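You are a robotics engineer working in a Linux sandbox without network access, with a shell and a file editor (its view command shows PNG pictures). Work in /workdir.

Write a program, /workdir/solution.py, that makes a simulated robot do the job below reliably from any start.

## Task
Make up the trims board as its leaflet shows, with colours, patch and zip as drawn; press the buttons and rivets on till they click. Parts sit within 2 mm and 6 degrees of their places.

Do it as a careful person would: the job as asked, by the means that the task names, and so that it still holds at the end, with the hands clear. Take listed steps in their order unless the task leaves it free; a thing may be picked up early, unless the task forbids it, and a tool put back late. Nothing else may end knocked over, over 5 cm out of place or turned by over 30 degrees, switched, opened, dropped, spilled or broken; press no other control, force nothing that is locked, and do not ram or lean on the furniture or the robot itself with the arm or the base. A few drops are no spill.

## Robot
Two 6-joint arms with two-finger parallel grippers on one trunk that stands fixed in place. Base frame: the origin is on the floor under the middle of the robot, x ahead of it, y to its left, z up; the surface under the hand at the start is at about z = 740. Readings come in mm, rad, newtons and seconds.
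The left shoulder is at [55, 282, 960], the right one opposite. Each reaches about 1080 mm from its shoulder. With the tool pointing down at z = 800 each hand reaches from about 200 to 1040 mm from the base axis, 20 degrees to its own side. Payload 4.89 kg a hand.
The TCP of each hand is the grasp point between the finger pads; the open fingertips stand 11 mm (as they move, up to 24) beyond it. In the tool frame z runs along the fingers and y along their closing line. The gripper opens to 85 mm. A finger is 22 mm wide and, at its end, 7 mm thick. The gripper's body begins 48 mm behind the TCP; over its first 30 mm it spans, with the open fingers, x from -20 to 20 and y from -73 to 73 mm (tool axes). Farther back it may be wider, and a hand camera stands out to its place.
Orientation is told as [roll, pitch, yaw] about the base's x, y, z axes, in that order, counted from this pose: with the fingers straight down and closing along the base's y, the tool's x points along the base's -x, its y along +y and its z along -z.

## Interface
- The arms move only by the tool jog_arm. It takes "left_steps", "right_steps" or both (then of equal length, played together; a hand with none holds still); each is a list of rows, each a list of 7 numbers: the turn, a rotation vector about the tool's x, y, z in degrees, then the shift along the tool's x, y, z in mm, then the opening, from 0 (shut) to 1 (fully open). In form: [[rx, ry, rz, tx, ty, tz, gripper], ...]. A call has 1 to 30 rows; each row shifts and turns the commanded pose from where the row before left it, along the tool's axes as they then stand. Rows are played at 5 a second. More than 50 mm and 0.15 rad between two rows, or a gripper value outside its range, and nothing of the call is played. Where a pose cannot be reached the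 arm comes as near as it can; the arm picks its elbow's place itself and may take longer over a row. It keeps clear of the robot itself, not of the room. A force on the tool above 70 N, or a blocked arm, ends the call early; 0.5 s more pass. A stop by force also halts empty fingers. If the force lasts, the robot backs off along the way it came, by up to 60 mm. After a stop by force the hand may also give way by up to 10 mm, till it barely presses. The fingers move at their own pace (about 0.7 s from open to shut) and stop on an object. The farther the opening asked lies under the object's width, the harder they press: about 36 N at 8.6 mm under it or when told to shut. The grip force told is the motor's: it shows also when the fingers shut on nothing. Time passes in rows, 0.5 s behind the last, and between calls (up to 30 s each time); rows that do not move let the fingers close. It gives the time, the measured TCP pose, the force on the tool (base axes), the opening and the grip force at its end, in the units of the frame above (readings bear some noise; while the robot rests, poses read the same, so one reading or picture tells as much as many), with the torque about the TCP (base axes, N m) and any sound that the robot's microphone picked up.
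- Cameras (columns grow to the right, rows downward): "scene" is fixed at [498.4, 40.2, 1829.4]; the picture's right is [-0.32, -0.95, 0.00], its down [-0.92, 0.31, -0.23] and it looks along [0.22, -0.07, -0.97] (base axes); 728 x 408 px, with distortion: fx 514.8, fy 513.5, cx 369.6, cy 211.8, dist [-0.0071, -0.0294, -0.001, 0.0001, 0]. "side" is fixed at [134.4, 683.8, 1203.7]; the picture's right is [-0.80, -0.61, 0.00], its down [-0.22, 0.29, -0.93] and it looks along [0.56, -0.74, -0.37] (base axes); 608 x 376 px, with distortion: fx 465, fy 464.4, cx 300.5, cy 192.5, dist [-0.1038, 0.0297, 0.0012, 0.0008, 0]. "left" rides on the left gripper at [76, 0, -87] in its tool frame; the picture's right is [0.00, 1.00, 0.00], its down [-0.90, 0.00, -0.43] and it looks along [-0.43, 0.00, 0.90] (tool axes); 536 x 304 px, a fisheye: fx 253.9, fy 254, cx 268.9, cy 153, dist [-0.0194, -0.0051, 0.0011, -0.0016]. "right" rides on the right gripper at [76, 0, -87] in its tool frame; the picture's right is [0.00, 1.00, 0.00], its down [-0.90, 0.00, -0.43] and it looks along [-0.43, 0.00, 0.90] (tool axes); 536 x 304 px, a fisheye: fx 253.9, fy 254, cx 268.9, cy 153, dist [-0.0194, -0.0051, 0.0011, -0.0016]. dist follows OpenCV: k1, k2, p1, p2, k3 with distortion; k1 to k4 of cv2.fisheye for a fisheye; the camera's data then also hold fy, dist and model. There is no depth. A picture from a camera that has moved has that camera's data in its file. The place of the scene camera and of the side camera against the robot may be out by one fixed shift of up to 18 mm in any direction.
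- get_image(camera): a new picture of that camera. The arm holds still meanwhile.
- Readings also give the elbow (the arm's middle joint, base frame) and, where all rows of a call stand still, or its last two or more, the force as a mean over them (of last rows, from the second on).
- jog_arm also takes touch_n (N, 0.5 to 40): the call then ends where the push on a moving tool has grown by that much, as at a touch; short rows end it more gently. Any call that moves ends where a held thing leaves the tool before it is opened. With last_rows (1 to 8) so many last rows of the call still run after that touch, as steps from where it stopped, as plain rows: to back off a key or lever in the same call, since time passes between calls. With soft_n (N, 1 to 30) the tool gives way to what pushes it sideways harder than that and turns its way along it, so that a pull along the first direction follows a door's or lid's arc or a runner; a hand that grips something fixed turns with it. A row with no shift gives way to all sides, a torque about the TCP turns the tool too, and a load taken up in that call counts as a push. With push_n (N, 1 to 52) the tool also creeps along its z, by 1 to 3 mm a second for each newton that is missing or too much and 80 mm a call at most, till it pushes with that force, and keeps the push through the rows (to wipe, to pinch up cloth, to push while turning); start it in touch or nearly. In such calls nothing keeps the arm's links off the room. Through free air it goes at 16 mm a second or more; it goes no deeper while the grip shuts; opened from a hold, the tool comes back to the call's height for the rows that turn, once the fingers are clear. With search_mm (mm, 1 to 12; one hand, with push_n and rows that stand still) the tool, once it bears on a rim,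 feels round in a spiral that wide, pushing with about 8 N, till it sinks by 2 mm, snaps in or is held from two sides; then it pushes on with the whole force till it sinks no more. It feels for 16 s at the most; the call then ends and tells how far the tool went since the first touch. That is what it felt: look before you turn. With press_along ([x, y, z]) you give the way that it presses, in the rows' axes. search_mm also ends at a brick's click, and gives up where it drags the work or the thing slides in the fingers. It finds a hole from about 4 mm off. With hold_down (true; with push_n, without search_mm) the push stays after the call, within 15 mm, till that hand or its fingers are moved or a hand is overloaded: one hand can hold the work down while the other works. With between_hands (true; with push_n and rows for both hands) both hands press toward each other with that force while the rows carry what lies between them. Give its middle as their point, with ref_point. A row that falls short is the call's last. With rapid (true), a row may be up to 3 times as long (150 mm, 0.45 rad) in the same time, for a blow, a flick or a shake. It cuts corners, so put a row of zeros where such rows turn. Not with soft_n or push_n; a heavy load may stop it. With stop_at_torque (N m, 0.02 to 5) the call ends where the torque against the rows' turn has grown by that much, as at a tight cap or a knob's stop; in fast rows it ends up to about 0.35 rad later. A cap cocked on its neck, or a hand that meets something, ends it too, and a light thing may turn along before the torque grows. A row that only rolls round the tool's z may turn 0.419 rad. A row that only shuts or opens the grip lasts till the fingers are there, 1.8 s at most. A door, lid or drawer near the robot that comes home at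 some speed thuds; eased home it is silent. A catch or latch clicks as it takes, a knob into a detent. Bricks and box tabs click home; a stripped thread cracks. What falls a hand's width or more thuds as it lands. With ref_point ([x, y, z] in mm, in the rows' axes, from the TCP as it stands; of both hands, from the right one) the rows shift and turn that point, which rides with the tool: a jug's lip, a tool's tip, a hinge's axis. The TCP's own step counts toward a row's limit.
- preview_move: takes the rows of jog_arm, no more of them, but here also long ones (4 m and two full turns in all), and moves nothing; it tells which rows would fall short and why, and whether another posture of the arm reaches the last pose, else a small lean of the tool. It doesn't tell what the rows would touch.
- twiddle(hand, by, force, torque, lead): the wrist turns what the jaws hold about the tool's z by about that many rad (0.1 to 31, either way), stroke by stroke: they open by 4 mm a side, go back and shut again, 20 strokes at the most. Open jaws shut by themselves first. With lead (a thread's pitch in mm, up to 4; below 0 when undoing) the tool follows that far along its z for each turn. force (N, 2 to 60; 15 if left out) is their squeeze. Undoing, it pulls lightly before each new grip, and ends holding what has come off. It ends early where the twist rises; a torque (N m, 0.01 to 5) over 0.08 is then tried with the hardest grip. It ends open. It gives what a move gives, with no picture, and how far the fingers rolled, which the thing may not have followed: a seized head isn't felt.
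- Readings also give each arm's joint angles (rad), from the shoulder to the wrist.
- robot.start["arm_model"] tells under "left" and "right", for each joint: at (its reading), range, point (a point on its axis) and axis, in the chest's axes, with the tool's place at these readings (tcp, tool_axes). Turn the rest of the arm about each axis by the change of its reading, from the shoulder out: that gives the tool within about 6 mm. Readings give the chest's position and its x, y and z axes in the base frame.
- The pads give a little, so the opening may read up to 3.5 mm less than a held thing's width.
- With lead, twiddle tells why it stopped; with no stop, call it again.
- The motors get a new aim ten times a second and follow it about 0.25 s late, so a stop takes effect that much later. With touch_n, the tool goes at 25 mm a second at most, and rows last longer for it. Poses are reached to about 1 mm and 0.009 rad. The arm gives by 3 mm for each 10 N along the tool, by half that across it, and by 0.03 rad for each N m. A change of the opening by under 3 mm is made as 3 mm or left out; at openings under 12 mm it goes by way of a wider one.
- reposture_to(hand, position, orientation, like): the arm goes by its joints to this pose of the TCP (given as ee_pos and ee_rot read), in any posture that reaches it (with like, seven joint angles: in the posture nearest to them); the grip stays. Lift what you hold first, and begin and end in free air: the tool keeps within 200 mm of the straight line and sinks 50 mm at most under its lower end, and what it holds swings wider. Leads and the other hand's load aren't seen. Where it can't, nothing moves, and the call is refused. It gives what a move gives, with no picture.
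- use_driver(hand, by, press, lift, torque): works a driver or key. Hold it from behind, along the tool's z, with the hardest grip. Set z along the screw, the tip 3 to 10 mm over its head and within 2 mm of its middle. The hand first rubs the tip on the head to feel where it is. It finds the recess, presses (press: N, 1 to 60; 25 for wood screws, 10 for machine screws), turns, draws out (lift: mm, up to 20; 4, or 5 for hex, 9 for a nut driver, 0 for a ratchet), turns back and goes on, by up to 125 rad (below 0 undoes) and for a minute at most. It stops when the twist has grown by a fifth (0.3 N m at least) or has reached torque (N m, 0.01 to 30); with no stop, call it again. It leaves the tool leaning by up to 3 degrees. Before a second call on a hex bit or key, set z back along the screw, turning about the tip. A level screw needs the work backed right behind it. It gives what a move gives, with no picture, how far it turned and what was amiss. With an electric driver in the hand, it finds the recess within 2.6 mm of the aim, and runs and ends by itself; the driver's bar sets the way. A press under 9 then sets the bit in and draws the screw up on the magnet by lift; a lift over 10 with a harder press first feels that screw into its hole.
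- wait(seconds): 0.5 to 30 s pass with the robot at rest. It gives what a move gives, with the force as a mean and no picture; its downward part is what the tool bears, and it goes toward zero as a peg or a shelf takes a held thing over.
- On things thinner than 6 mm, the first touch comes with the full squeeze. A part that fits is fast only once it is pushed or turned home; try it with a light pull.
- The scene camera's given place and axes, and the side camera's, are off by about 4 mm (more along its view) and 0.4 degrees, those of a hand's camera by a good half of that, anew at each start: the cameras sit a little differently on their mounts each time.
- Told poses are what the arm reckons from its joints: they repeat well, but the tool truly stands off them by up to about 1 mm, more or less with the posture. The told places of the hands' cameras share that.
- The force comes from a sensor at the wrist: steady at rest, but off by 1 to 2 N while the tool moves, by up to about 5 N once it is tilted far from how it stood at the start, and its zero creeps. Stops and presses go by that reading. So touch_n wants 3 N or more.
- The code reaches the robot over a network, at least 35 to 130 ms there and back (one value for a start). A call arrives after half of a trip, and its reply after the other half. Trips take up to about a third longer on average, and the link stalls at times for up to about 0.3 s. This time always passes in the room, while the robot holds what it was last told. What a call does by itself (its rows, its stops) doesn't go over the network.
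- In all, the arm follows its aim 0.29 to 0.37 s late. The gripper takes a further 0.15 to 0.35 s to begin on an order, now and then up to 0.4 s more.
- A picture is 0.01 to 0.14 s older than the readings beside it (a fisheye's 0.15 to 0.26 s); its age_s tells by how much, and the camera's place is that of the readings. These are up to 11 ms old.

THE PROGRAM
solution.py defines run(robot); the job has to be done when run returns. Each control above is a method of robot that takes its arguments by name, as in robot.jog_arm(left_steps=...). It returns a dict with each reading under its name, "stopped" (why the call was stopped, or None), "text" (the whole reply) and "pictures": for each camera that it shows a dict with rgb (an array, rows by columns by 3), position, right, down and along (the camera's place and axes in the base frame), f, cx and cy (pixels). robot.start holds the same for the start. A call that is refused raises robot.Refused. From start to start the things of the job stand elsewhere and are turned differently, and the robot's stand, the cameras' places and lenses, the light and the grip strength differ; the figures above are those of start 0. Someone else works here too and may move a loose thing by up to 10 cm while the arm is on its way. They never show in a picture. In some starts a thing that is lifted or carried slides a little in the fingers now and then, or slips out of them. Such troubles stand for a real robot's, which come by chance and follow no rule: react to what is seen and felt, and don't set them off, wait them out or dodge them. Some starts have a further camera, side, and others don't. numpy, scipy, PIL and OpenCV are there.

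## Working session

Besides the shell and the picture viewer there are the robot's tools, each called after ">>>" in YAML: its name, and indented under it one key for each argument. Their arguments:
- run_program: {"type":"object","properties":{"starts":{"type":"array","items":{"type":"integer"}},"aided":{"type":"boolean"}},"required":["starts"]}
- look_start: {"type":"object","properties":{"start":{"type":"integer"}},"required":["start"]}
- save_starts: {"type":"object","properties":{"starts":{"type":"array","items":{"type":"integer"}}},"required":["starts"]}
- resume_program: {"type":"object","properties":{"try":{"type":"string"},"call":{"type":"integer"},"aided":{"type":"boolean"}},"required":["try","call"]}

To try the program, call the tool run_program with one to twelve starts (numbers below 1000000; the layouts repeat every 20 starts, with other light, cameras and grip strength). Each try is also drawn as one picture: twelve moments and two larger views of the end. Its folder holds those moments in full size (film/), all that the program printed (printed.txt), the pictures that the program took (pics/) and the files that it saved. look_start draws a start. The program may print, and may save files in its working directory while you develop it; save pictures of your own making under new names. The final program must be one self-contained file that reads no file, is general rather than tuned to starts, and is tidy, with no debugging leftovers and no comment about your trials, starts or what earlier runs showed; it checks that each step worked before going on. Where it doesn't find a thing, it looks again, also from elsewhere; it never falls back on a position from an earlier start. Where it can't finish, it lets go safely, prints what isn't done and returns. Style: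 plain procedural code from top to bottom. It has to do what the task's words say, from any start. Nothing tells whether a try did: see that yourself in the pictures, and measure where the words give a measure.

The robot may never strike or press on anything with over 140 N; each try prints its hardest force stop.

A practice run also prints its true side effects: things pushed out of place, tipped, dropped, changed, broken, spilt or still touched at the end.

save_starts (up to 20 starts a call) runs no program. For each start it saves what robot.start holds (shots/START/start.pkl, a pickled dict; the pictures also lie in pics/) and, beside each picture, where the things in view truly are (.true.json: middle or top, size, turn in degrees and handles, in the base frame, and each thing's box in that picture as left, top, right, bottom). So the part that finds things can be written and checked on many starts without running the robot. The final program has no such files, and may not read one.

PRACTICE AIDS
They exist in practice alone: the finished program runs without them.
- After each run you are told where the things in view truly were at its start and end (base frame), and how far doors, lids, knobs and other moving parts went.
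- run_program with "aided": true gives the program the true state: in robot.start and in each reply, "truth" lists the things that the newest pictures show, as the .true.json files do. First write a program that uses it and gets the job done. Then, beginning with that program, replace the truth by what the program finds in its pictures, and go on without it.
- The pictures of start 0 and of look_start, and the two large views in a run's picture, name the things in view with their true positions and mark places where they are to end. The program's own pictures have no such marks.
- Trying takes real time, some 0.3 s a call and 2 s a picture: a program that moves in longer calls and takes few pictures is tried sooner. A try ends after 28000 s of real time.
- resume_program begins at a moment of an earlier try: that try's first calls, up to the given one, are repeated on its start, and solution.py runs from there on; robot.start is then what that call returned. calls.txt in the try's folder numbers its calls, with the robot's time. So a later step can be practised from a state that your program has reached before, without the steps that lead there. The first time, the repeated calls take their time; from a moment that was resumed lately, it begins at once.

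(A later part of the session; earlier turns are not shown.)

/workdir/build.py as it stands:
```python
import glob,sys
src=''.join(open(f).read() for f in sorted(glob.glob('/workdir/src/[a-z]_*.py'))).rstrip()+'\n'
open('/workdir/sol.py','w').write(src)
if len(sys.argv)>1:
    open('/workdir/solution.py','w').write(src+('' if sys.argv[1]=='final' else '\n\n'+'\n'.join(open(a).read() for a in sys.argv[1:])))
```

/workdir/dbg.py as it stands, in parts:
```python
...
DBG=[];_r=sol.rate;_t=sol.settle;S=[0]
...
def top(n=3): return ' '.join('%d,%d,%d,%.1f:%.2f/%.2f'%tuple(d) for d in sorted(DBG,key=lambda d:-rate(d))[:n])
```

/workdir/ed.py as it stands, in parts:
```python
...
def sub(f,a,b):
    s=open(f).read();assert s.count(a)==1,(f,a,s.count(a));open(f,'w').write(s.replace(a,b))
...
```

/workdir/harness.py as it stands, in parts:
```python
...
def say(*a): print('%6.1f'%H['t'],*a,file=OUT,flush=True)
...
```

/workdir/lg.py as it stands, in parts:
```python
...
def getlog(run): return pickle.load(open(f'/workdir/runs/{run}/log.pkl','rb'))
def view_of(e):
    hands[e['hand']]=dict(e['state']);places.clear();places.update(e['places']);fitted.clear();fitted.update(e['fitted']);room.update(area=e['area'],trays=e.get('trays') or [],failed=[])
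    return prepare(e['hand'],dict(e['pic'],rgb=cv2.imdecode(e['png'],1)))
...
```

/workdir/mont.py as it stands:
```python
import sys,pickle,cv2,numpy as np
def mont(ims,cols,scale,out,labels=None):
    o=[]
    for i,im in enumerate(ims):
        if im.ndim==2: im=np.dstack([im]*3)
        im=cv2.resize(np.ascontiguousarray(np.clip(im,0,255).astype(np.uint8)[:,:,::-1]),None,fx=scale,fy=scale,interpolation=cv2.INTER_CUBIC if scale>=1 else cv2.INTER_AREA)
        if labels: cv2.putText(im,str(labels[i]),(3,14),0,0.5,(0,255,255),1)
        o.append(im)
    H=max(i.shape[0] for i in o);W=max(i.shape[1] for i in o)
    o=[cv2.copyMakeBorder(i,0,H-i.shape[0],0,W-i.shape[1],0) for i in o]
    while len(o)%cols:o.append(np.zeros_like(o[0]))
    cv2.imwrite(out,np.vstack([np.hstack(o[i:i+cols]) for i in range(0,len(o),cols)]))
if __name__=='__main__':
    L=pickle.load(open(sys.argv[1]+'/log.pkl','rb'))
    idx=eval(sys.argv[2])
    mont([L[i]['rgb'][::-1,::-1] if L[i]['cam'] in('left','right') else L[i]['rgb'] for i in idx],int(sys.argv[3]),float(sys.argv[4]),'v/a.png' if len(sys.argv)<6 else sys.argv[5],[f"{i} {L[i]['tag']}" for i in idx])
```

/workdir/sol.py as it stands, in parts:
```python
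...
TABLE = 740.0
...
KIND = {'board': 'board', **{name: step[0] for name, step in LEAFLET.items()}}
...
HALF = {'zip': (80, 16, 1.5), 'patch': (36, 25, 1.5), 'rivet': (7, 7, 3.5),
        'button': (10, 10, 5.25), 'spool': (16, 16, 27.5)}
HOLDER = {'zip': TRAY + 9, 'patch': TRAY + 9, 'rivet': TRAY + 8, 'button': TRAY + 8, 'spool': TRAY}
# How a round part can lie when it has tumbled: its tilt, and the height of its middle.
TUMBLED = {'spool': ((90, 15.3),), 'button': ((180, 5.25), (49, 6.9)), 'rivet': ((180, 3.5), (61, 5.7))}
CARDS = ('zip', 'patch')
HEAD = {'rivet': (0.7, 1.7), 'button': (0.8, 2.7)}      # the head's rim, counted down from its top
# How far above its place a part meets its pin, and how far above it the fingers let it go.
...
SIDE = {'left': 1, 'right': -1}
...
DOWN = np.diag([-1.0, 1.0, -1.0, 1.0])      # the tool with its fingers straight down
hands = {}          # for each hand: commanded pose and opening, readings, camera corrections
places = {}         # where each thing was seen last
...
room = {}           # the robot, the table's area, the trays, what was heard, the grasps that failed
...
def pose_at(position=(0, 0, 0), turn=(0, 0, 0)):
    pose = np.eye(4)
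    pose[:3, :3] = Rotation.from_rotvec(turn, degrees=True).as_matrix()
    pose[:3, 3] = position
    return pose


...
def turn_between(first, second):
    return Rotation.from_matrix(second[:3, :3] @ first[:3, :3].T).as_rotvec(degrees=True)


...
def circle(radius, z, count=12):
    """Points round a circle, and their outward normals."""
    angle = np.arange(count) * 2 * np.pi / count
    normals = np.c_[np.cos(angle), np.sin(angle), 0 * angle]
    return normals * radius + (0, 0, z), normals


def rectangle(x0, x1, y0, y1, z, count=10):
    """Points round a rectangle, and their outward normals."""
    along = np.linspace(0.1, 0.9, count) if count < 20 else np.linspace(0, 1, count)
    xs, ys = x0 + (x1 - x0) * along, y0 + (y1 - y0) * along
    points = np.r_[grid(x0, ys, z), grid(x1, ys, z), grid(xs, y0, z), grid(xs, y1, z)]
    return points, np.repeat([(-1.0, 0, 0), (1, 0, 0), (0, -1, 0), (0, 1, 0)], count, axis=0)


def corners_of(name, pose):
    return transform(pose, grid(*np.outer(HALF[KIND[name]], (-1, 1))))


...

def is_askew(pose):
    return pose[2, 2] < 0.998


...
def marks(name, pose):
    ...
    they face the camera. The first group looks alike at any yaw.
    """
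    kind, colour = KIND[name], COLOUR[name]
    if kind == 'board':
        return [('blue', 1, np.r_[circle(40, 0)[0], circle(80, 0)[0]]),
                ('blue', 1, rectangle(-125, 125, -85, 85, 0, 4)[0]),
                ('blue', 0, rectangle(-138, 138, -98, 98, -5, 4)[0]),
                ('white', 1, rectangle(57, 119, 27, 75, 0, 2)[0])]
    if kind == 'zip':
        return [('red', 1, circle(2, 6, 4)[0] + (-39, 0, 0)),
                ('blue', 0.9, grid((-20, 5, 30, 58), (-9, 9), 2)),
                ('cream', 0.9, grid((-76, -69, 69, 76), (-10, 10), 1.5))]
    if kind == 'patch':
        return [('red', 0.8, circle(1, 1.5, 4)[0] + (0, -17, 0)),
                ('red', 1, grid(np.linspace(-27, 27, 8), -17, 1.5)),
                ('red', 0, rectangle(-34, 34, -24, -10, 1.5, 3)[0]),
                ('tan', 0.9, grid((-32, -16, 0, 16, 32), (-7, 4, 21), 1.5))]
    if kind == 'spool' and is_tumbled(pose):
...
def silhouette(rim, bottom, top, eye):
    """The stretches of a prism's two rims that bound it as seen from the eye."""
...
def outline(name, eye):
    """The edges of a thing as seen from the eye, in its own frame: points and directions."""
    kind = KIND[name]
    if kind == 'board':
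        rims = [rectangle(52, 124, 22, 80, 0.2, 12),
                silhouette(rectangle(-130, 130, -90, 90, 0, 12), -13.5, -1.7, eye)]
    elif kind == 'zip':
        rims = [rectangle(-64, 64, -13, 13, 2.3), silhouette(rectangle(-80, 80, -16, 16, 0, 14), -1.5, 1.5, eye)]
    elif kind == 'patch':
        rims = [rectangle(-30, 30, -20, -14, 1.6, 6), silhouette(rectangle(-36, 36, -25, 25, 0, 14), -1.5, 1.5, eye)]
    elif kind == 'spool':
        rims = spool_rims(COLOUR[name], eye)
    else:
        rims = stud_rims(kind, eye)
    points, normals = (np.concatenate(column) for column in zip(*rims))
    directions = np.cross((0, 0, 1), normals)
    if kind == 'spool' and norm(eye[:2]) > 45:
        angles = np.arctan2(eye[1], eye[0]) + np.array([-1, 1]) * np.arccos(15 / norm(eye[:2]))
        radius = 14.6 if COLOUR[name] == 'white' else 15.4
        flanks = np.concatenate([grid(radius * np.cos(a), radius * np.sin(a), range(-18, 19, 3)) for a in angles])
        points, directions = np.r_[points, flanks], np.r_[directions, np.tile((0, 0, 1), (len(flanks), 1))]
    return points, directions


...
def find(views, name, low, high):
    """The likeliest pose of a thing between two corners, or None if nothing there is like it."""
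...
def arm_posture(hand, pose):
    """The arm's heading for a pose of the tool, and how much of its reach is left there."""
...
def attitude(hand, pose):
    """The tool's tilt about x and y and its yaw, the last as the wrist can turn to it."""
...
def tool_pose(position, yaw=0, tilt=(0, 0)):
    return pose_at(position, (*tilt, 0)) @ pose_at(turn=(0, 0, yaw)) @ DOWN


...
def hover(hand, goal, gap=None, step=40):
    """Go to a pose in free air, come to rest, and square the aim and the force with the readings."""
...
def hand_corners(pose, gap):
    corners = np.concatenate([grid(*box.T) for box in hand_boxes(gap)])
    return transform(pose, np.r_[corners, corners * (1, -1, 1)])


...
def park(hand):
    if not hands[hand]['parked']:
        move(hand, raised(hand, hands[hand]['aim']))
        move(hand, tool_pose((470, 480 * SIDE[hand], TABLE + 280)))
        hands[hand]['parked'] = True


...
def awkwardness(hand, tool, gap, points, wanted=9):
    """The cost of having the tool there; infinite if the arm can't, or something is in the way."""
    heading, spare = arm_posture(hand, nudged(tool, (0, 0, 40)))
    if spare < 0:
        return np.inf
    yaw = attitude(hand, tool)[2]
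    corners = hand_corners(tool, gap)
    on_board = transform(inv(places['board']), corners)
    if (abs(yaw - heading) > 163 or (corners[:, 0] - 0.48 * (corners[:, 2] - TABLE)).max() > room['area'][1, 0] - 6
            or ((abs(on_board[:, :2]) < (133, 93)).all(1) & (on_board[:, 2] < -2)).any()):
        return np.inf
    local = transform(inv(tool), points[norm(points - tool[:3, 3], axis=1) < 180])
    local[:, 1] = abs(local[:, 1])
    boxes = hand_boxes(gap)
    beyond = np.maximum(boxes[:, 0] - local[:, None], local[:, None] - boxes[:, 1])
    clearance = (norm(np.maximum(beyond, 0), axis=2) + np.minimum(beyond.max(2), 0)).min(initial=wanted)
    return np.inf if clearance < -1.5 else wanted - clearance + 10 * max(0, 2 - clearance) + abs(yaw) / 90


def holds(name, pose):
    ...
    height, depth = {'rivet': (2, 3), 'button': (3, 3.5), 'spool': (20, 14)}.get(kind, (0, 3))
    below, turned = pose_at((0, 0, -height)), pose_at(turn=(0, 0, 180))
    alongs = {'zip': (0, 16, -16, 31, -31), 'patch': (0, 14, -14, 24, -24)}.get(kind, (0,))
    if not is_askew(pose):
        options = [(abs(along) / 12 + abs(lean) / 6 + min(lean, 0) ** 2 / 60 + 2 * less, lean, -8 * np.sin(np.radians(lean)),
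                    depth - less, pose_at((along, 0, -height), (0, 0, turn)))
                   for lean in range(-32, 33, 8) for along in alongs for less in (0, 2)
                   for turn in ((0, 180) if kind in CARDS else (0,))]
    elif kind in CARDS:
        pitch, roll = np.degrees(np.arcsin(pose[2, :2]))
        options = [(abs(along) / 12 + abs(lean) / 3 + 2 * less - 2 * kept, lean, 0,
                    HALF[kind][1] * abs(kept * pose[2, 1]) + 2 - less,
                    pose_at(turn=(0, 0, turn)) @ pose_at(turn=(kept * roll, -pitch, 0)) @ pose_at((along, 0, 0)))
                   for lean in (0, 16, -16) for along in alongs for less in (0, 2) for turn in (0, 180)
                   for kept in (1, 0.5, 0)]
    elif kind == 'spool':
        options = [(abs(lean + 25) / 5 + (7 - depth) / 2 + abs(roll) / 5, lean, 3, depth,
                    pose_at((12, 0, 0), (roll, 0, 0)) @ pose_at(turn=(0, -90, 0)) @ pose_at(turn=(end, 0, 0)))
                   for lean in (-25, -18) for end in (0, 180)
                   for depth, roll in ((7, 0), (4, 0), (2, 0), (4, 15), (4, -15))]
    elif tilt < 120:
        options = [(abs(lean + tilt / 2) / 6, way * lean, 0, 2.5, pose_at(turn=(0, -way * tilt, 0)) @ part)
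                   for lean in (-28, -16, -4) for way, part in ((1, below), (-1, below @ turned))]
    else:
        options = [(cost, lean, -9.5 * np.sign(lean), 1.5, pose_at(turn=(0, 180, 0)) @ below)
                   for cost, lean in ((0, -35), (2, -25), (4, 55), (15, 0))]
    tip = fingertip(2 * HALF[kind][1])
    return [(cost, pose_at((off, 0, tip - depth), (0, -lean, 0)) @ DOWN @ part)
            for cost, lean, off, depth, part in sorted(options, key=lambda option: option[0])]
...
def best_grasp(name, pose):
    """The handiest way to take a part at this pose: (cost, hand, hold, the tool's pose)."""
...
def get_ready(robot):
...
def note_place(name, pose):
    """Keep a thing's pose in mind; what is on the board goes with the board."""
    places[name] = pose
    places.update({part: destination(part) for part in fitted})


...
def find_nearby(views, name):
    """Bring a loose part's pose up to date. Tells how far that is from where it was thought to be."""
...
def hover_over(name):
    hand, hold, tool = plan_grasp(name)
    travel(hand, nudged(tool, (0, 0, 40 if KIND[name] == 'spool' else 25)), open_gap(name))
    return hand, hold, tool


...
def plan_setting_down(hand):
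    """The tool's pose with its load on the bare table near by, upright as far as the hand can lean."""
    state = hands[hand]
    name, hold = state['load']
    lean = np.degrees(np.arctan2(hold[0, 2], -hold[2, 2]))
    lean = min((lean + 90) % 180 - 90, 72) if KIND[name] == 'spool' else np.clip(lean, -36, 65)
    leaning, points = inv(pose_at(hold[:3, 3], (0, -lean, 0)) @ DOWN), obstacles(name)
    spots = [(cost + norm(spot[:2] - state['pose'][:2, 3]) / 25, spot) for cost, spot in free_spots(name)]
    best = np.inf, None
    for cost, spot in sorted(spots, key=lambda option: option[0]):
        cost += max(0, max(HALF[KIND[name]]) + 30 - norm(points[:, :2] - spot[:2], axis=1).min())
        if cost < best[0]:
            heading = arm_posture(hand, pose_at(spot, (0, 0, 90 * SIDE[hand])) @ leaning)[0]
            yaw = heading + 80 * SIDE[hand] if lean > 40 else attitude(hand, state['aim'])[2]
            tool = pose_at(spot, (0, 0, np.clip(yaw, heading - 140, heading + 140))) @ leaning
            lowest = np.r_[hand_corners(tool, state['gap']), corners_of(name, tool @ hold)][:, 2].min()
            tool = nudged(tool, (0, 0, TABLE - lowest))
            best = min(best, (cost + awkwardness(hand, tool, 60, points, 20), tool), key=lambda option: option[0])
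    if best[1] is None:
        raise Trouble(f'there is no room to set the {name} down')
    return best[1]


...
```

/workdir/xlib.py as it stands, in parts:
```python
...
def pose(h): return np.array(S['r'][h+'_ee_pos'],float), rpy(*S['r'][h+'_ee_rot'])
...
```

View /workdir/runs/019_start11/film.png

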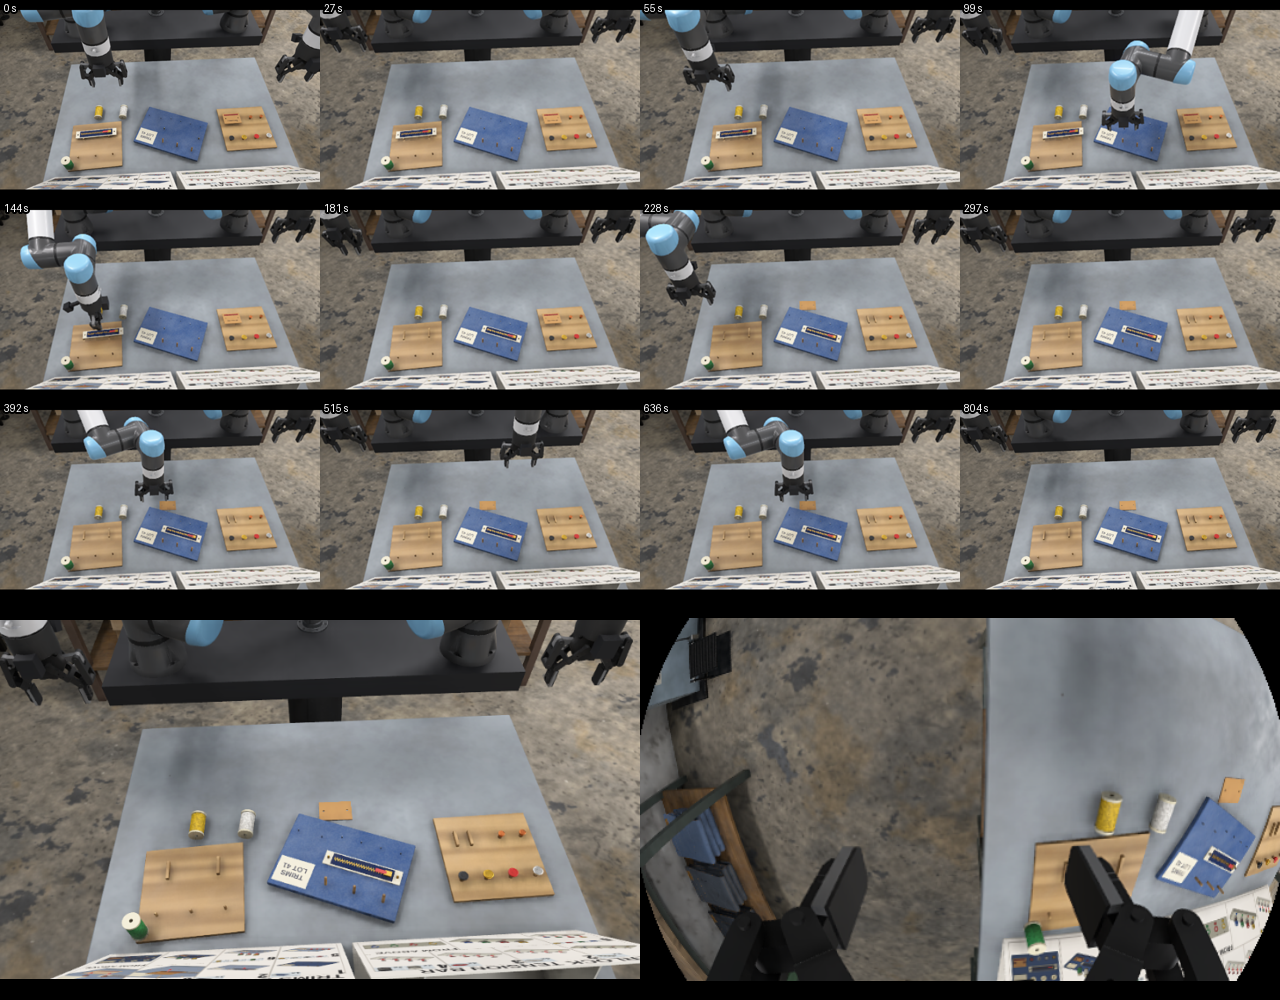

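```bash
cd /workdir && cat ed.py && grep -n "TUMBLED" src/*.py && cat t9.py && cat lg.py
```

```text
A,B,C,D='src/a_head.py','src/b_vision.py','src/c_motion.py','src/d_task.py'
def sub(f,a,b):
    s=open(f).read();assert s.count(a)==1,(f,a,s.count(a));open(f,'w').write(s.replace(a,b))
def fn(f,name,new):
    import re
    s=open(f).read();m=re.search(r'^def '+name+r'\(.*?(?=^def |^# ----|\Z)',s,re.S|re.M);assert m,name
    open(f,'w').write(s[:m.start()]+(new.strip('\n')+'\n\n\n' if new.strip() else '')+s[m.end():])
src/a_head.py:42:TUMBLED = {'spool': ((90, 15.3),), 'button': ((180, 5.25), (49, 6.9)), 'rivet': ((180, 3.5), (61, 5.7))}
src/a_head.py:164:    return KIND[name] not in TUMBLED or abs(pose[2, 2]) < 0.8
src/b_vision.py:186:              for tilt, height in ((0, HALF[kind][2]), *TUMBLED.get(kind, ()))
src/b_vision.py:207:    turn = 0 if not has_heading(name, rest) else 15 if kind in TUMBLED else 6
src/b_vision.py:405:    if kind in TUMBLED and yaw:
src/b_vision.py:421:    if KIND[name] not in TUMBLED:
src/b_vision.py:433:             if other != name and KIND[other] in TUMBLED]
src/b_vision.py:438:    return spots if KIND[name] in TUMBLED else []
from lg import *
from dbg import DBG,top,rate
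def tilt(P): return np.degrees(np.arccos(np.clip(P[2,2],-1,1)))
for r in sorted(glob.glob('runs/01[34]*'))[int(sys.argv[1])::2]:
    r=r[5:];L=getlog(r)
    for n in LEAFLET:
        if r<'014': E=[e for e in L if e.get('target') and e['name']==n][:3]
        else: E=[e for e in L if e['name']==n and e['stack']==[]]
        if not E: continue
        V=[view_of(e) for e in E];t=true_of(E[0],n,np.array(E[0]['target']['centre']) if r<'014' else V[0]['tool'][:3,3]);c=np.array(t['centre']);del DBG[:];t0=time.time()
        P=find(V,n,c-60,c+60)
        if P is None: print(r,n,'NONE',c,t['tilt'],top());continue
        e=P[:3,3]-c+(0,0,2.5*(n=='zip'));bad=norm(e)>2.5 or abs(tilt(P)-t['tilt'])>5
        print(r[-7:],n,e.round(1),'tilt %d/%d'%(tilt(P),t['tilt']),top(3 if bad else 1),'!!'*int(bad),'yaw %d/%d'%(np.degrees(np.arctan2(P[1,2],P[0,2])),t['yaw']) if 30<t['tilt']<90 else '',flush=True)
import subprocess;subprocess.run(['python3','/workdir/build.py'])
import sol,glob,pickle,time,sys,os
from sol import *
from mont import mont
np.set_printoptions(suppress=True, precision=2, linewidth=200)
TN={'board':'trims board','zip':'zip card','patch':'waist patch','rivet':'patch rivet','button':'tack button','spool':'sample spool'}
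def getlog(run): return pickle.load(open(f'/workdir/runs/{run}/log.pkl','rb'))
def view_of(e):
    hands[e['hand']]=dict(e['state']);places.clear();places.update(e['places']);fitted.clear();fitted.update(e['fitted']);room.update(area=e['area'],trays=e.get('trays') or [],failed=[])
    return prepare(e['hand'],dict(e['pic'],rgb=cv2.imdecode(e['png'],1)))
def draw(v,name,pose,half=None,k=4,pts=True):
    tc=inv(v['camera'])@pose;P,_=outline(name,inv(tc)[:3,3])[:2];uv=project(v,transform(tc,P))
    c=(uv.min(0)+uv.max(0))/2;half=half or int(abs(uv-c).max()+10);o=np.round(c).astype(int)-half
    im=cv2.getRectSubPix(v['rgb'],(2*half+1,)*2,tuple(map(float,np.round(c))));im=cv2.resize(im,None,fx=k,fy=k,interpolation=cv2.INTER_CUBIC)
    if pts:
        for q in uv: cv2.circle(im,tuple(map(int,(q-o+.5)*k)),1,(0,255,0),-1)
        E=find_edges(v,name,tc,2)
        for q,f in zip(E[1],E[3]):
            if f: cv2.circle(im,tuple(map(int,(q-o+.5)*k)),1,(255,0,255),-1)
    return np.ascontiguousarray(im[::-1,::-1])
def true_of(e,name,near):
    c=[t for t in e['truth'] or [] if t['name']==TN[KIND[name]]]
    return min(c,key=lambda t:norm(t['centre']-near)) if c else None
```

```bash
cd /workdir && cp -r src src_019 && python3 - <<'E'
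from ed import *
sub(A,'''# How a round part can lie when it has tumbled: its tilt, and the height of its middle.
TUMBLED = {'spool': ((90, 15.3),), 'button': ((180, 5.25), (49, 6.9)), 'rivet': ((180, 3.5), (61, 5.7))}
CARDS = ('zip', 'patch')
''','''# How a part can lie when it has tumbled: its tilt, and the height of its middle.
TUMBLED = {'zip': ((182.4, 4.9),), 'patch': ((180, 1.5),), 'spool': ((90, 15.3),),
           'button': ((180, 5.25), (49, 6.9)), 'rivet': ((180, 3.5), (61, 5.7))}
CARDS = ('zip', 'patch')
ROUND = ('rivet', 'button', 'spool')
''')
sub(A,"KIND[name] not in TUMBLED or","KIND[name] not in ROUND or")
sub(A,'''def is_askew(pose):''','''def is_face_down(pose):
    return pose[2, 2] < -0.5


def is_askew(pose):''')
sub(B,"*TUMBLED.get(kind, ())","*TUMBLED[kind]")
sub(B,"15 if kind in TUMBLED else 6","15 if kind in ROUND else 6")
sub(B,"if kind in TUMBLED and yaw","if kind in ROUND and yaw")
sub(B,"    if KIND[name] not in TUMBLED:\n        return 1.0","    if KIND[name] not in ROUND:\n        return 1.0")
sub(B,"KIND[other] in TUMBLED","KIND[other] in ROUND")
sub(B,"spots if KIND[name] in TUMBLED","spots if KIND[name] in ROUND")
sub(B,'''    if kind == 'zip':
        return [('red', 1, circle(2, 6''','''    if kind in CARDS and is_face_down(pose):
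        x, y, z = HALF[kind]
        return [(colour, 1, circle(y - 5, -z)[0]), (colour, 0.9, rectangle(4 - x, x - 4, 4 - y, y - 4, -z, 4)[0]),
                (colour, 0, rectangle(-5 - x, x + 5, -5 - y, y + 5, -z, 4)[0])]
    if kind == 'zip':
        return [('red', 1, circle(2, 6''')
sub(B,'''    elif kind == 'zip':
        rims = [rectangle(-64, 64, -13, 13, 2.3), silhouette(rectangle(-80, 80, -16, 16, 0, 14), -1.5, 1.5, eye)]
    elif kind == 'patch':
        rims = [rectangle(-30, 30, -20, -14, 1.6, 6), silhouette(rectangle(-36, 36, -25, 25, 0, 14), -1.5, 1.5, eye)]
''','''    elif kind in CARDS:
        x, y, z = HALF[kind]
        rims = [silhouette(rectangle(-x, x, -y, y, 0, 14), -z, z, eye)]
        if eye[2] > 0:
            rims.append(rectangle(-64, 64, -13, 13, 2.3) if kind == 'zip' else rectangle(-30, 30, -20, -14, 1.6, 6))
''')
sub(C,'''    elif kind in CARDS:
        pitch, roll = np.degrees(np.arcsin(pose[2, :2]))
        options = [(abs(along) / 12 + abs(lean) / 3 + 2 * less - 2 * kept, lean, 0,
                    HALF[kind][1] * abs(kept * pose[2, 1]) + 2 - less,
                    pose_at(turn=(0, 0, turn)) @ pose_at(turn=(kept * roll, -pitch, 0)) @ pose_at((along, 0, 0)))
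                   for lean in (0, 16, -16) for along in alongs for less in (0, 2) for turn in (0, 180)
                   for kept in (1, 0.5, 0)]
''','''    elif kind in CARDS:
        over = pose_at(turn=(0, 180 * is_face_down(pose), 0))
        pitch, roll = np.degrees(np.arcsin((pose @ over)[2, :2]))
        grips = [(abs(along) / 12 + abs(lean) / 3, lean, along) for lean in (0, 16, -16) for along in alongs]
        if is_face_down(pose):
            grips.append((-15, -38, HALF[kind][0] - 14))
        options = [(cost + 2 * less - 2 * kept, lean, -9.5 * np.sign(lean), HALF[kind][1] * abs(kept * pose[2, 1]) + 2 - less,
                    pose_at(turn=(0, 0, 90 - 90 * way)) @ pose_at(turn=(kept * roll, -pitch, 0))
                    @ pose_at((way * along, 0, 0)) @ over)
                   for cost, lean, along in grips for less in (0, 2) for way in (1, -1) for kept in (1, 0.5, 0)]
''')
sub(C,"    elif tilt < 120:","    elif not is_face_down(pose):")
sub(D,'''    lean = min((lean + 90) % 180 - 90, 72) if KIND[name] == 'spool' else np.clip(lean, -36, 65)
''','''    lean = np.clip((lean + 90) % 180 - 90 if KIND[name] == 'spool' else lean, -36, 65 if KIND[name] in HEAD else 72)
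''')
E
cat dbg.py; cat > t16.py <<'E'
from lg import *
from dbg import DBG,top
L=getlog('019_start11')
idx=[i for i,e in enumerate(L) if e['stack'][-1:]==['survey'] and e['name']=='patch']
for k in range(0,28,1):
    pass
groups=[idx[0:4],idx[4:8],idx[8:16]]
for g in groups:
    V=[view_of(L[i]) for i in g];places.pop('patch',None);del DBG[:];t=time.time()
    P=find(V,'patch',*room['area']);print(g,None if P is None else (P[:3,3],P[2]),top(3),time.time()-t)
hands['right']=dict(L[g[0]]['state']);hands['left']=dict(L[g[-1]]['state'])
for e in L: hands[e['hand']]=dict(e['state'],aim=e['state']['pose'])
places['patch']=P;room['views']=V
c,h,hold,tool=best_grasp('patch',P);print(c,h,attitude(h,tool),tool[:3,3],hand_corners(tool,50)[:,2].min())
hands[h].update(load=('patch',hold),pose=tool,aim=tool,gap=50)
T=plan_setting_down(h);print(attitude(h,T),T[:3,3],(T@hold),corners_of('patch',T@hold)[:,2].min(),hand_corners(T,50)[:,2].min())
E
python3 t16.py
```

```text
import sol
DBG=[];_r=sol.rate;_t=sol.settle;S=[0]
def t(*a,**k):
    r=_t(*a,**k);S[0]=r[1];return r
def r(v,n,*a,**k):
    x=_r(v,n,*a,**k);DBG.append([*x[1][:3,3],x[1][2,2],x[0],S[0]]);return x
sol.rate,sol.settle=r,t
def rate(d): return d[4]
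def top(n=3): return ' '.join('%d,%d,%d,%.1f:%.2f/%.2f'%tuple(d) for d in sorted(DBG,key=lambda d:-rate(d))[:n])
[35, 36, 37, 38] (array([550.6 ,  23.81, 741.5 ]), array([  0. ,   0. ,  -1. , 741.5])) 550,23,741,-1.0:0.86/0.97 550,23,741,-1.0:0.86/0.96 550,23,741,-1.0:0.79/0.88 1.6018311977386475
[39, 40, 41, 42] (array([550.75,  25.13, 741.5 ]), array([  0. ,   0. ,  -1. , 741.5])) 550,25,741,-1.0:0.89/1.00 550,25,741,-1.0:0.89/1.00 550,24,741,-1.0:0.80/0.90 1.3611106872558594
[43, 44, 45, 46, 47, 48, 49, 50] (array([550.69,  24.95, 741.5 ]), array([  0. ,   0. ,  -1. , 741.5])) 550,24,741,-1.0:0.89/1.00 550,24,741,-1.0:0.87/0.98 550,24,741,-1.0:0.78/0.87 3.028822183609009
-14.43990630918316 left [-37.99   0.69 -91.04] [551.16  50.96 762.06] 739.0004862797979
[-71.89  -3.96  93.15] [554.45 168.18 791.75] [[  0.02   1.     0.05 556.  ]
 [ -0.34   0.06  -0.94 140.  ]
 [ -0.94   0.     0.34 774.34]
 [  0.     0.     0.     1.  ]] 740.0 763.8312863119365
```

```bash
cd /workdir && python3 - <<'E'
from ed import *
sub(C,'''        if is_face_down(pose):
            grips.append((-15, -38, HALF[kind][0] - 14))
''','''        if is_face_down(pose):
            grips = [(0, -38, HALF[kind][0] - 14)] + [(cost + 15, lean, along) for cost, lean, along in grips]
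''')
sub(D,'''    lean = np.clip((lean + 90) % 180 - 90 if KIND[name] == 'spool' else lean, -36, 65 if KIND[name] in HEAD else 72)
''','''    if KIND[name] == 'spool' or abs(lean) > 160:
        lean = (lean + 90) % 180 - 90       # either end may be up
    lean = np.clip(lean, -36, 65 if KIND[name] in HEAD else 72)
''')
sub(C,'''    if (abs(yaw - heading) > 163 or (corners[:, 0] - 0.48 * (corners[:, 2] - TABLE)).max() > room['area'][1, 0] - 6
            or ((abs(on_board[:, :2]) < (133, 93)).all(1) & (on_board[:, 2] < -2)).any()):
        return np.inf
''','''    in_board = ((abs(on_board[:, :2]) < (133, 93)).all(1) & (on_board[:, 2] < -2)).any()
    in_leaflets = (corners[:, 0] - 0.48 * (corners[:, 2] - TABLE)).max() > room['area'][1, 0] - 6
    if abs(yaw - heading) > 163 or in_board or in_leaflets or corners[:, 2].min() < TABLE - 3:
        return np.inf
''')
E
python3 t16.py | tail -6
cat > h_flip.py <<'E'
# practice: the harness first turns each card face down on the table
_approach=approach;FLIPPED=set()
def approach(name,d):
    r=_approach(name,d)
    if name in FLIPPED or name not in CARDS: return r
    FLIPPED.add(name);note_place(name,places[name]@pose_at(turn=(0,180,0)));say('  FLIP')
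    return hover_over(name)
_fit=fit
def fit(name,*a,**k):
    if name in CARDS: _fit(name,*a,**k)
def check_all(): pass
E
python3 build.py harness.py h_flip.py
```

```text
[43, 44, 45, 46, 47, 48, 49, 50] (array([550.69,  24.95, 741.5 ]), array([  0. ,   0. ,  -1. , 741.5])) 550,24,741,-1.0:0.89/1.00 550,24,741,-1.0:0.87/0.98 550,24,741,-1.0:0.78/0.87 2.880446672439575
0.5600936908168399 left [-37.99   0.69 -91.04] [551.16  50.96 762.06] 739.0004862797979
[-71.89  -3.96  93.15] [554.45 168.18 791.75] [[  0.02   1.     0.05 556.  ]
 [ -0.34   0.06  -0.94 140.  ]
 [ -0.94   0.     0.34 774.34]
 [  0.     0.     0.     1.  ]] 740.0 763.8312863119365
```

>>> run_program:
  starts: [11,2,5]
  aided: true

```text
start 11: the program ran to its end; ended at 767 s after 330 calls; force stops 0; side effects: none; picture: runs/020_start11/film.png
truly, at the start (base frame, mm): trims board middle [693.0, 31.0, 761.0], turned -112.0 degrees; sample spool middle [583.0, -273.0, 755.0], turned -90.0 degrees; sample spool middle [586.0, -167.0, 755.0], turned -94.0 degrees; sample spool middle [820.0, -356.0, 775.0], turned -162.0 degrees; waist patch middle [646.0, 287.0, 758.0], turned -89.0 degrees; zip card middle [687.0, -271.0, 761.0], turned -87.0 degrees; tack button middle [740.0, 313.0, 761.0], turned -89.0 degrees; tack button middle [739.0, 413.0, 761.0], turned -89.0 degrees; tack button middle [741.0, 263.0, 761.0], turned -89.0 degrees; tack button middle [739.0, 363.0, 761.0], turned -89.0 degrees; patch rivet middle [644.0, 412.0, 759.0], turned -89.0 degrees; patch rivet middle [644.0, 367.0, 759.0], turned -89.0 degrees; spool board middle [732.0, -268.0, 750.0], turned -87.0 degrees; button board middle [685.0, 337.0, 749.0], turned -89.0 degrees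; trims board leaflet middle [954.0, -195.0, 873.0], turned -90.0 degrees; tension bar leaflet middle [954.0, 245.0, 873.0], turned -90.0 degrees
truly, at the end (base frame, mm): trims board middle [693.0, 31.0, 761.0], turned -112.0 degrees; sample spool middle [583.0, -273.0, 755.0], turned -90.0 degrees; sample spool middle [586.0, -167.0, 755.0], turned -94.0 degrees; sample spool middle [820.0, -356.0, 775.0], turned -162.0 degrees; waist patch middle [646.0, 287.0, 758.0], turned -89.0 degrees; zip card middle [403.0, -370.0, 743.0], turned -123.0 degrees; tack button middle [740.0, 313.0, 761.0], turned -89.0 degrees; tack button middle [739.0, 413.0, 761.0], turned -89.0 degrees; tack button middle [741.0, 263.0, 761.0], turned -89.0 degrees; tack button middle [739.0, 363.0, 761.0], turned -89.0 degrees; patch rivet middle [644.0, 412.0, 759.0], turned -89.0 degrees; patch rivet middle [644.0, 367.0, 759.0], turned -89.0 degrees; button board middle [685.0, 337.0, 749.0], turned -89.0 degrees; spool board middle [732.0, -268.0, 750.0], turned -87.0 degrees
Looking again: the right arm did not get there: out of reach.
Looking again: the right arm did not get there: out of reach.
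Looking again: the right arm did not get there: out of reach.
Looking again: the right arm did not get there: out of reach.
Looking again: the right arm did not get there: out of reach.
Looking again: the right arm did not get there: out of reach.
Looking again: the right arm did not get there: out of reach.
Looking again: the right arm did not get there: out of reach.
Stopped: the zip could not be put on.
Not done: zip, patch, first rivet, second rivet, gold button, silver button, black button, red button, yellow spool, white spool, green spool

start 2: the program ran to its end; ended at 400 s after 190 calls; force stops 0; side effects: none; picture: runs/020_start2/film.png
truly, at the start (base frame, mm): trims board middle [674.0, 48.0, 761.0], turned -14.0 degrees; sample spool middle [810.0, -290.0, 775.0], turned 129.0 degrees; sample spool middle [773.0, -125.0, 775.0], turned 150.0 degrees; sample spool middle [720.0, -200.0, 775.0], turned 107.0 degrees; waist patch middle [653.0, 336.0, 758.0], turned -107.0 degrees; zip card middle [665.0, -210.0, 761.0], turned -82.0 degrees; tack button middle [751.0, 332.0, 761.0], turned -107.0 degrees; tack button middle [781.0, 427.0, 761.0], turned -107.0 degrees; tack button middle [736.0, 284.0, 761.0], turned -107.0 degrees; tack button middle [766.0, 380.0, 761.0], turned -107.0 degrees; patch rivet middle [690.0, 456.0, 759.0], turned -107.0 degrees; patch rivet middle [677.0, 413.0, 759.0], turned -107.0 degrees; button board middle [706.0, 372.0, 749.0], turned -107.0 degrees; spool board middle [710.0, -204.0, 750.0], turned -82.0 degrees; tension bar leaflet middle [954.0, 295.0, 873.0], turned -90.0 degrees
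truly, at the end (base frame, mm): trims board middle [674.0, 48.0, 761.0], turned -14.0 degrees; sample spool middle [810.0, -290.0, 775.0], turned 129.0 degrees; sample spool middle [773.0, -125.0, 775.0], turned 150.0 degrees; sample spool middle [720.0, -200.0, 775.0], turned 107.0 degrees; waist patch middle [747.0, -17.0, 755.0], turned -14.0 degrees; zip card middle [635.0, 56.0, 758.0], turned -14.0 degrees; tack button middle [751.0, 332.0, 761.0], turned -107.0 degrees; tack button middle [781.0, 427.0, 761.0], turned -107.0 degrees; tack button middle [736.0, 284.0, 761.0], turned -107.0 degrees; tack button middle [766.0, 380.0, 761.0], turned -107.0 degrees; patch rivet middle [677.0, 413.0, 759.0], turned -107.0 degrees; button board middle [706.0, 372.0, 749.0], turned -107.0 degrees
Not done: first rivet, second rivet, gold button, silver button, black button, red button, yellow spool, white spool, green spool

start 5: the program ran to its end; ended at 421 s after 190 calls; force stops 0; side effects: none; picture: runs/020_start5/film.png
truly, at the start (base frame, mm): trims board middle [760.0, -32.0, 761.0], turned -151.0 degrees; sample spool middle [862.0, -345.0, 775.0], turned -91.0 degrees; sample spool middle [914.0, -242.0, 775.0], turned -93.0 degrees; sample spool middle [911.0, -307.0, 775.0], turned -93.0 degrees; waist patch middle [817.0, 190.0, 758.0], turned -92.0 degrees; zip card middle [816.0, -302.0, 761.0], turned -93.0 degrees; tack button middle [913.0, 212.0, 761.0], turned -92.0 degrees; tack button middle [916.0, 312.0, 761.0], turned -92.0 degrees; tack button middle [912.0, 163.0, 761.0], turned -92.0 degrees; tack button middle [914.0, 262.0, 761.0], turned -92.0 degrees; patch rivet middle [821.0, 315.0, 759.0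], turned -92.0 degrees; patch rivet middle [820.0, 270.0, 759.0], turned -92.0 degrees; button board middle [859.0, 239.0, 749.0], turned -92.0 degrees; spool board middle [861.0, -304.0, 750.0], turned -93.0 degrees
truly, at the end (base frame, mm): trims board middle [760.0, -32.0, 761.0], turned -151.0 degrees; sample spool middle [862.0, -345.0, 775.0], turned -91.0 degrees; sample spool middle [914.0, -242.0, 775.0], turned -93.0 degrees; sample spool middle [911.0, -307.0, 775.0], turned -93.0 degrees; waist patch middle [663.0, -35.0, 755.0], turned -151.0 degrees; zip card middle [794.0, -11.0, 758.0], turned -151.0 degrees; tack button middle [913.0, 212.0, 761.0], turned -92.0 degrees; tack button middle [916.0, 312.0, 761.0], turned -92.0 degrees; tack button middle [912.0, 163.0, 761.0], turned -92.0 degrees; tack button middle [914.0, 262.0, 761.0], turned -92.0 degrees; patch rivet middle [821.0, 315.0, 759.0], turned -92.0 degrees; patch rivet middle [820.0, 270.0, 759.0], turned -92.0 degrees
Not done: first rivet, second rivet, gold button, silver button, black button, red button, yellow spool, white spool, green spool
```

```bash
cd /workdir; for s in 11 2 5; do echo "--- $s"; cut -c1-190 runs/020_start$s/dev.txt | head -26; done; python3 -c "
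from lg import *
print(getlog('020_start11')[-1]['area'])"; grep -n "reach" runs/020_start11/calls.txt | head -3
```

```text
--- 11
  54.5 == zip
  77.6   approach pic 15 right [ 0.  0. 94.] true-est [-0.1  0.5  2.5] z 761.0 tilt 0
  77.6   FLIP
 113.9   set down zip [ 435.9 -320.4  741.5]
 120.2    new place zip card [403.0, -370.0, 743.0] -123.0 177
 124.5   nearby moved 60.8 pic 18 true-est [ 0.5  1.1 -2.9] z 743.0 tilt 177 zz -0.99
 145.5     ['approach', 'move'] ['right hand out of reach, approached as far as the arm can: r']
 145.5 TROUBLE move the right arm did not get there: out of reach pic 21
 216.2 survey pic 36 ['zip off 13', 'white spool off 161']
 251.7     ['approach', 'move'] ['right hand out of reach, approached as far as the arm can: r']
 251.7 TROUBLE move the right arm did not get there: out of reach pic 39
 279.3 survey pic 46 ['zip off 13']
 320.5     ['approach', 'move'] ['right hand out of reach, approached as far as the arm can: r']
 320.5 TROUBLE move the right arm did not get there: out of reach pic 49
 397.0 survey pic 64 ['zip off 12', 'white spool off 161']
 433.2     ['approach', 'move'] ['right hand out of reach, approached as far as the arm can: r']
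 433.2 TROUBLE move the right arm did not get there: out of reach pic 67
 460.6 survey pic 74 ['zip off 20']
 481.4   nearby moved 7.5 pic 77 true-est [ 0.3  0.8 -2.9] z 743.0 tilt 177 zz -0.99
 491.6     ['approach', 'move'] ['right hand out of reach, approached as far as the arm can: r']
 491.6 TROUBLE move the right arm did not get there: out of reach pic 77
 561.0 survey pic 92 ['zip off 7', 'white spool off 161']
 585.0   nearby moved 5.9 pic 95 true-est [ 0.6  0.8 -3.2] z 743.0 tilt 177 zz -0.99
 595.4     ['approach', 'move'] ['right hand out of reach, approached as far as the arm can: r']
 595.4 TROUBLE move the right arm did not get there: out of reach pic 95
 623.0 survey pic 102 ['zip off 13']
--- 2
  53.5 == zip
  70.7   approach pic 15 right [  8.   1. -82.] true-est [ 0.1 -0.7  2.5] z 761.0 tilt 0
  70.7   FLIP
 103.0   set down zip [ 496.5 -200.4  741.5]
 108.9    new place zip card [483.0, -253.0, 743.0] 75.0 177
 113.0   nearby moved 54.6 pic 18 true-est [ 0.6  0.2 -2.8] z 743.0 tilt 177 zz -1.00
 138.8   approach pic 22 right [ 37. -10.  75.] true-est [ 0.7 -0.4 -2.8] z 743.0 tilt 177
 166.5   set down zip [ 456.2 -279.2  741.5]
 172.6    new place zip card [431.0, -329.0, 744.0] 63.0 0
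 176.7   nearby moved 55.9 pic 25 true-est [ 1.  -0.4  2.5] z 744.0 tilt 0 zz 1.00
 193.7   approach pic 29 right [   0.    0. -117.] true-est [ 0.9 -0.3  2.5] z 744.0 tilt 0
 226.1    new place zip card [635.0, 56.0, 758.0] -14.0 0
 226.1 == patch
 243.5   approach pic 34 left [   0.    0. -107.] true-est [ 1.2  0.5 -0.5] z 758.0 tilt 0
 243.5   FLIP
 280.2   set down patch [555.8 240.  741.5]
 286.8    new place waist patch [553.0, 257.0, 741.0] 104.0 180
 290.9   nearby moved 17.3 pic 37 true-est [ 1.3  0.2 -0.5] z 741.0 tilt 180 zz -1.00
 316.9   approach pic 38 left [-37.  -9. -76.] true-est [ 1.3  0.  -0.5] z 741.0 tilt 180
 344.4   set down patch [515.8 280.2 741.5]
 351.3    new place waist patch [511.0, 297.0, 741.0] 110.0 0
 355.4   nearby moved 17.8 pic 41 true-est [ 1.4  0.2 -0.5] z 741.0 tilt 0 zz 1.00
 366.6   approach pic 42 left [  0.   0. 110.] true-est [ 1.3  0.3 -0.5] z 741.0 tilt 0
 394.9    new place waist patch [747.0, -17.0, 755.0] -14.0 0
 399.8 END cpu 42 pics 46 ['black button', 'first rivet', 'gold button', 'green spool', 'red button', 'second rivet', 'silver button', 'white spool', 'yellow spool']
--- 5
  53.9 survey pic 13 ['black button off 4']
  53.9 == zip
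  80.3   approach pic 15 right [ 0.  0. 87.] true-est [1.3 0.4 2.5] z 761.0 tilt 0
  80.3   FLIP
 116.4   set down zip [ 645.4 -290.4  741.5]
 122.3    new place zip card [634.0, -338.0, 743.0] 74.0 177
 126.5   nearby moved 50.0 pic 18 true-est [ 1.6  0.7 -1.9] z 743.0 tilt 177 zz -1.00
 156.4   approach pic 22 right [ 36. -11.  73.] true-est [ 1.  -0.2 -2.8] z 743.0 tilt 177
 183.9   set down zip [ 606.7 -370.7  741.5]
 190.0    new place zip card [590.0, -411.0, 744.0] 65.0 0
 194.1   nearby moved 44.0 pic 25 true-est [0.8 0.  2.5] z 744.0 tilt 0 zz 1.00
 211.6   approach pic 29 right [   0.    0. -115.] true-est [ 0.6 -0.1  2.5] z 744.0 tilt 0
 239.7    new place zip card [794.0, -11.0, 758.0] -151.0 0
 239.7 == patch
 261.1   approach pic 34 left [  0.   0. -92.] true-est [-0.3  0.8 -0.5] z 758.0 tilt 0
 261.1   FLIP
 297.1   set down patch [685.2 149.7 741.5]
 303.5    new place waist patch [684.0, 168.0, 741.0] 91.0 180
 307.7   nearby moved 18.2 pic 37 true-est [-0.6  0.2 -0.5] z 741.0 tilt 180 zz -1.00
 332.4   approach pic 38 left [-38.  -0. -90.] true-est [-0.6 -0.1 -0.5] z 741.0 tilt 180
 360.1   set down patch [685.9 189.9 741.5]
 366.4    new place waist patch [684.0, 214.0, 741.0] 95.0 0
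 370.6   nearby moved 23.8 pic 41 true-est [ 0.3  0.4 -0.5] z 741.0 tilt 0 zz 1.00
 383.3   approach pic 42 left [ 0.  0. 95.] true-est [ 0.1  0.5 -0.5] z 741.0 tilt 0
 415.3    new place waist patch [663.0, -35.0, 755.0] -151.0 0
 420.8 END cpu 61 pics 46 ['black button', 'first rivet', 'gold button', 'green spool', 'red button', 'second rivet', 'silver button', 'white spool', 'yellow spool']
[[ 376. -440.]
 [ 856.  490.]]
```

```bash
cd /workdir && cat > t17.py <<'E'
from lg import *
L=getlog('020_start11')
for e in L: hands[e['hand']]=dict(e['state'],aim=e['state']['pose'])
V=[view_of(L[i]) for i in (19,20,21)]
print(places['zip'])
find_nearby(V,'zip')
c,h,hold,tool=best_grasp('zip',places['zip']);print(c,h,attitude(h,tool),tool,arm_posture(h,tool),tool[:3,3]-242*tool[:3,2]-hands[h]['shoulder'],hands[h]['shoulder'])
E
python3 t17.py; sed -n 78,90p runs/020_start11/calls.txt | cut -c1-260; ls; ls runs/020_start11
```

```text
[[  -0.54   -0.84   -0.04  402.5 ]
 [  -0.84    0.54    0.1  -371.13]
 [  -0.06    0.08   -0.99  745.93]
 [   0.      0.      0.      1.  ]]
-1.3646092513934118 right [ 31.94 -20.59  57.19] [[  -0.43   -0.84    0.33  363.88]
 [  -0.66    0.54    0.52 -430.04]
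 [  -0.62    0.     -0.79  763.12]
 [   0.      0.      0.      1.  ]] (np.float64(-62.05651076320862), np.float64(671.9204813325031)) [ 223.44 -135.27   -6.1 ] [  59.7 -420.   959.9]
78 163.7 s get_image
79 164.7 s jog_arm
80 166.2 s jog_arm
81 169.8 s jog_arm
82 169.8 s get_image
83 172.6 s jog_arm
84 172.7 s get_image
85 194.9 s jog_arm
86 194.9 s get_image
87 197.5 s jog_arm
88 197.6 s get_image
89 200.2 s jog_arm
90 200.3 s get_image
ba.pkl
ba.py
ba2.py
ba3.pkl
ba3.py
ba3d.pkl
build.py
cal.pkl
dbg.py
dev.txt
ed.py
fail0.pkl
fail1.pkl
h_drop.py
h_flip.py
h_mech.py
h_spools.py
h_which.py
harness.py
lg.py
lying.pkl
mont.py
o0.txt
o1.txt
off.py
par.sh
pics
runs
shots
show.py
sol.py
solution.py
src
src_019
src_v1
start0
sv.py
t.py
t1.py
t10.py
t11.py
t12.py
t13.py
t14.py
t15.py
t16.py
t17.py
t2.py
t3.py
t4.py
t5.py
t6.py
t7.py
t8.py
t9.py
truth.py
v
vis.py
x1.py
xlib.py
calls.txt
dev.txt
film
film.png
log.pkl
pics
printed.txt
solution.py
```

```bash
cd /workdir && cat > h_reach.py <<'E'
import pickle
def run(robot):
    get_ready(robot);rng=np.random.default_rng(1);out=[]
    for h in SIDE: hands[h]['parked']=False;park(h)
    for hand in SIDE:
        hands[hand]['parked']=False;hover(hand,tool_pose((650,250*SIDE[hand],900)))
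        for i in range(450):
            lean=rng.choice([0,0,-38,-25,32,65,72]);pos=(rng.uniform(330,680),rng.uniform(-120,480)*SIDE[hand],rng.choice([763,790,850,900]))
            T=pose_at(pos,(0,0,rng.uniform(0,360)))@inv(pose_at((0,0,0),(0,-lean,0))@DOWN)
            hd,sp=arm_posture(hand,T)
            if abs(attitude(hand,T)[2]-hd)>163 or sp<0: continue
            start=hands[hand]['aim'];ends=[np.r_[p[:3,3],attitude(hand,p)] for p in (start,T)]
            path=[start]+[tool_pose(at[:3],at[5],at[3:5]) for at in np.linspace(*ends,13)[1:]]
            rows=[[*turn_between(np.eye(4),e),*e[:3,3],.5] for e in (inv(a)@b for a,b in zip(path,path[1:]))]
            try: t=robot.preview_move(**{hand+'_steps':np.array(rows).tolist()})['text']
            except robot.Refused as e: t='REFUSED '+str(e)
            out.append((hand,lean,T,hands[hand]['shoulder'],t))
        park(hand)
    pickle.dump(out,open('reach.pkl','wb'))
E
python3 build.py h_reach.py
```

```text
(no output)
```

>>> run_program:
  starts: [11]
  aided: true

```text
start 11: the program ran to its end; ended at 73 s after 812 calls; force stops 0; side effects: none; picture: runs/021_start11/film.png
truly, at the start (base frame, mm): trims board middle [693.0, 31.0, 761.0], turned -112.0 degrees; sample spool middle [583.0, -273.0, 755.0], turned -90.0 degrees; sample spool middle [586.0, -167.0, 755.0], turned -94.0 degrees; sample spool middle [820.0, -356.0, 775.0], turned -162.0 degrees; waist patch middle [646.0, 287.0, 758.0], turned -89.0 degrees; zip card middle [687.0, -271.0, 761.0], turned -87.0 degrees; tack button middle [740.0, 313.0, 761.0], turned -89.0 degrees; tack button middle [739.0, 413.0, 761.0], turned -89.0 degrees; tack button middle [741.0, 263.0, 761.0], turned -89.0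 degrees; tack button middle [739.0, 363.0, 761.0], turned -89.0 degrees; patch rivet middle [644.0, 412.0, 759.0], turned -89.0 degrees; patch rivet middle [644.0, 367.0, 759.0], turned -89.0 degrees; spool board middle [732.0, -268.0, 750.0], turned -87.0 degrees; button board middle [685.0, 337.0, 749.0], turned -89.0 degrees; trims board leaflet middle [954.0, -195.0, 873.0], turned -90.0 degrees; tension bar leaflet middle [954.0, 245.0, 873.0], turned -90.0 degrees
truly, at the end (base frame, mm): trims board middle [693.0, 31.0, 761.0], turned -112.0 degrees; sample spool middle [583.0, -273.0, 755.0], turned -90.0 degrees; sample spool middle [586.0, -167.0, 755.0], turned -94.0 degrees; sample spool middle [820.0, -356.0, 775.0], turned -162.0 degrees; waist patch middle [646.0, 287.0, 758.0], turned -89.0 degrees; zip card middle [687.0, -271.0, 761.0], turned -87.0 degrees; tack button middle [740.0, 313.0, 761.0], turned -89.0 degrees; tack button middle [739.0, 413.0, 761.0], turned -89.0 degrees; tack button middle [741.0, 263.0, 761.0], turned -89.0 degrees; tack button middle [739.0, 363.0, 761.0], turned -89.0 degrees; patch rivet middle [644.0, 412.0, 759.0], turned -89.0 degrees; patch rivet middle [644.0, 367.0, 759.0], turned -89.0 degrees; button board middle [685.0, 337.0, 749.0], turned -89.0 degrees; spool board middle [732.0, -268.0, 750.0], turned -87.0 degrees
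```

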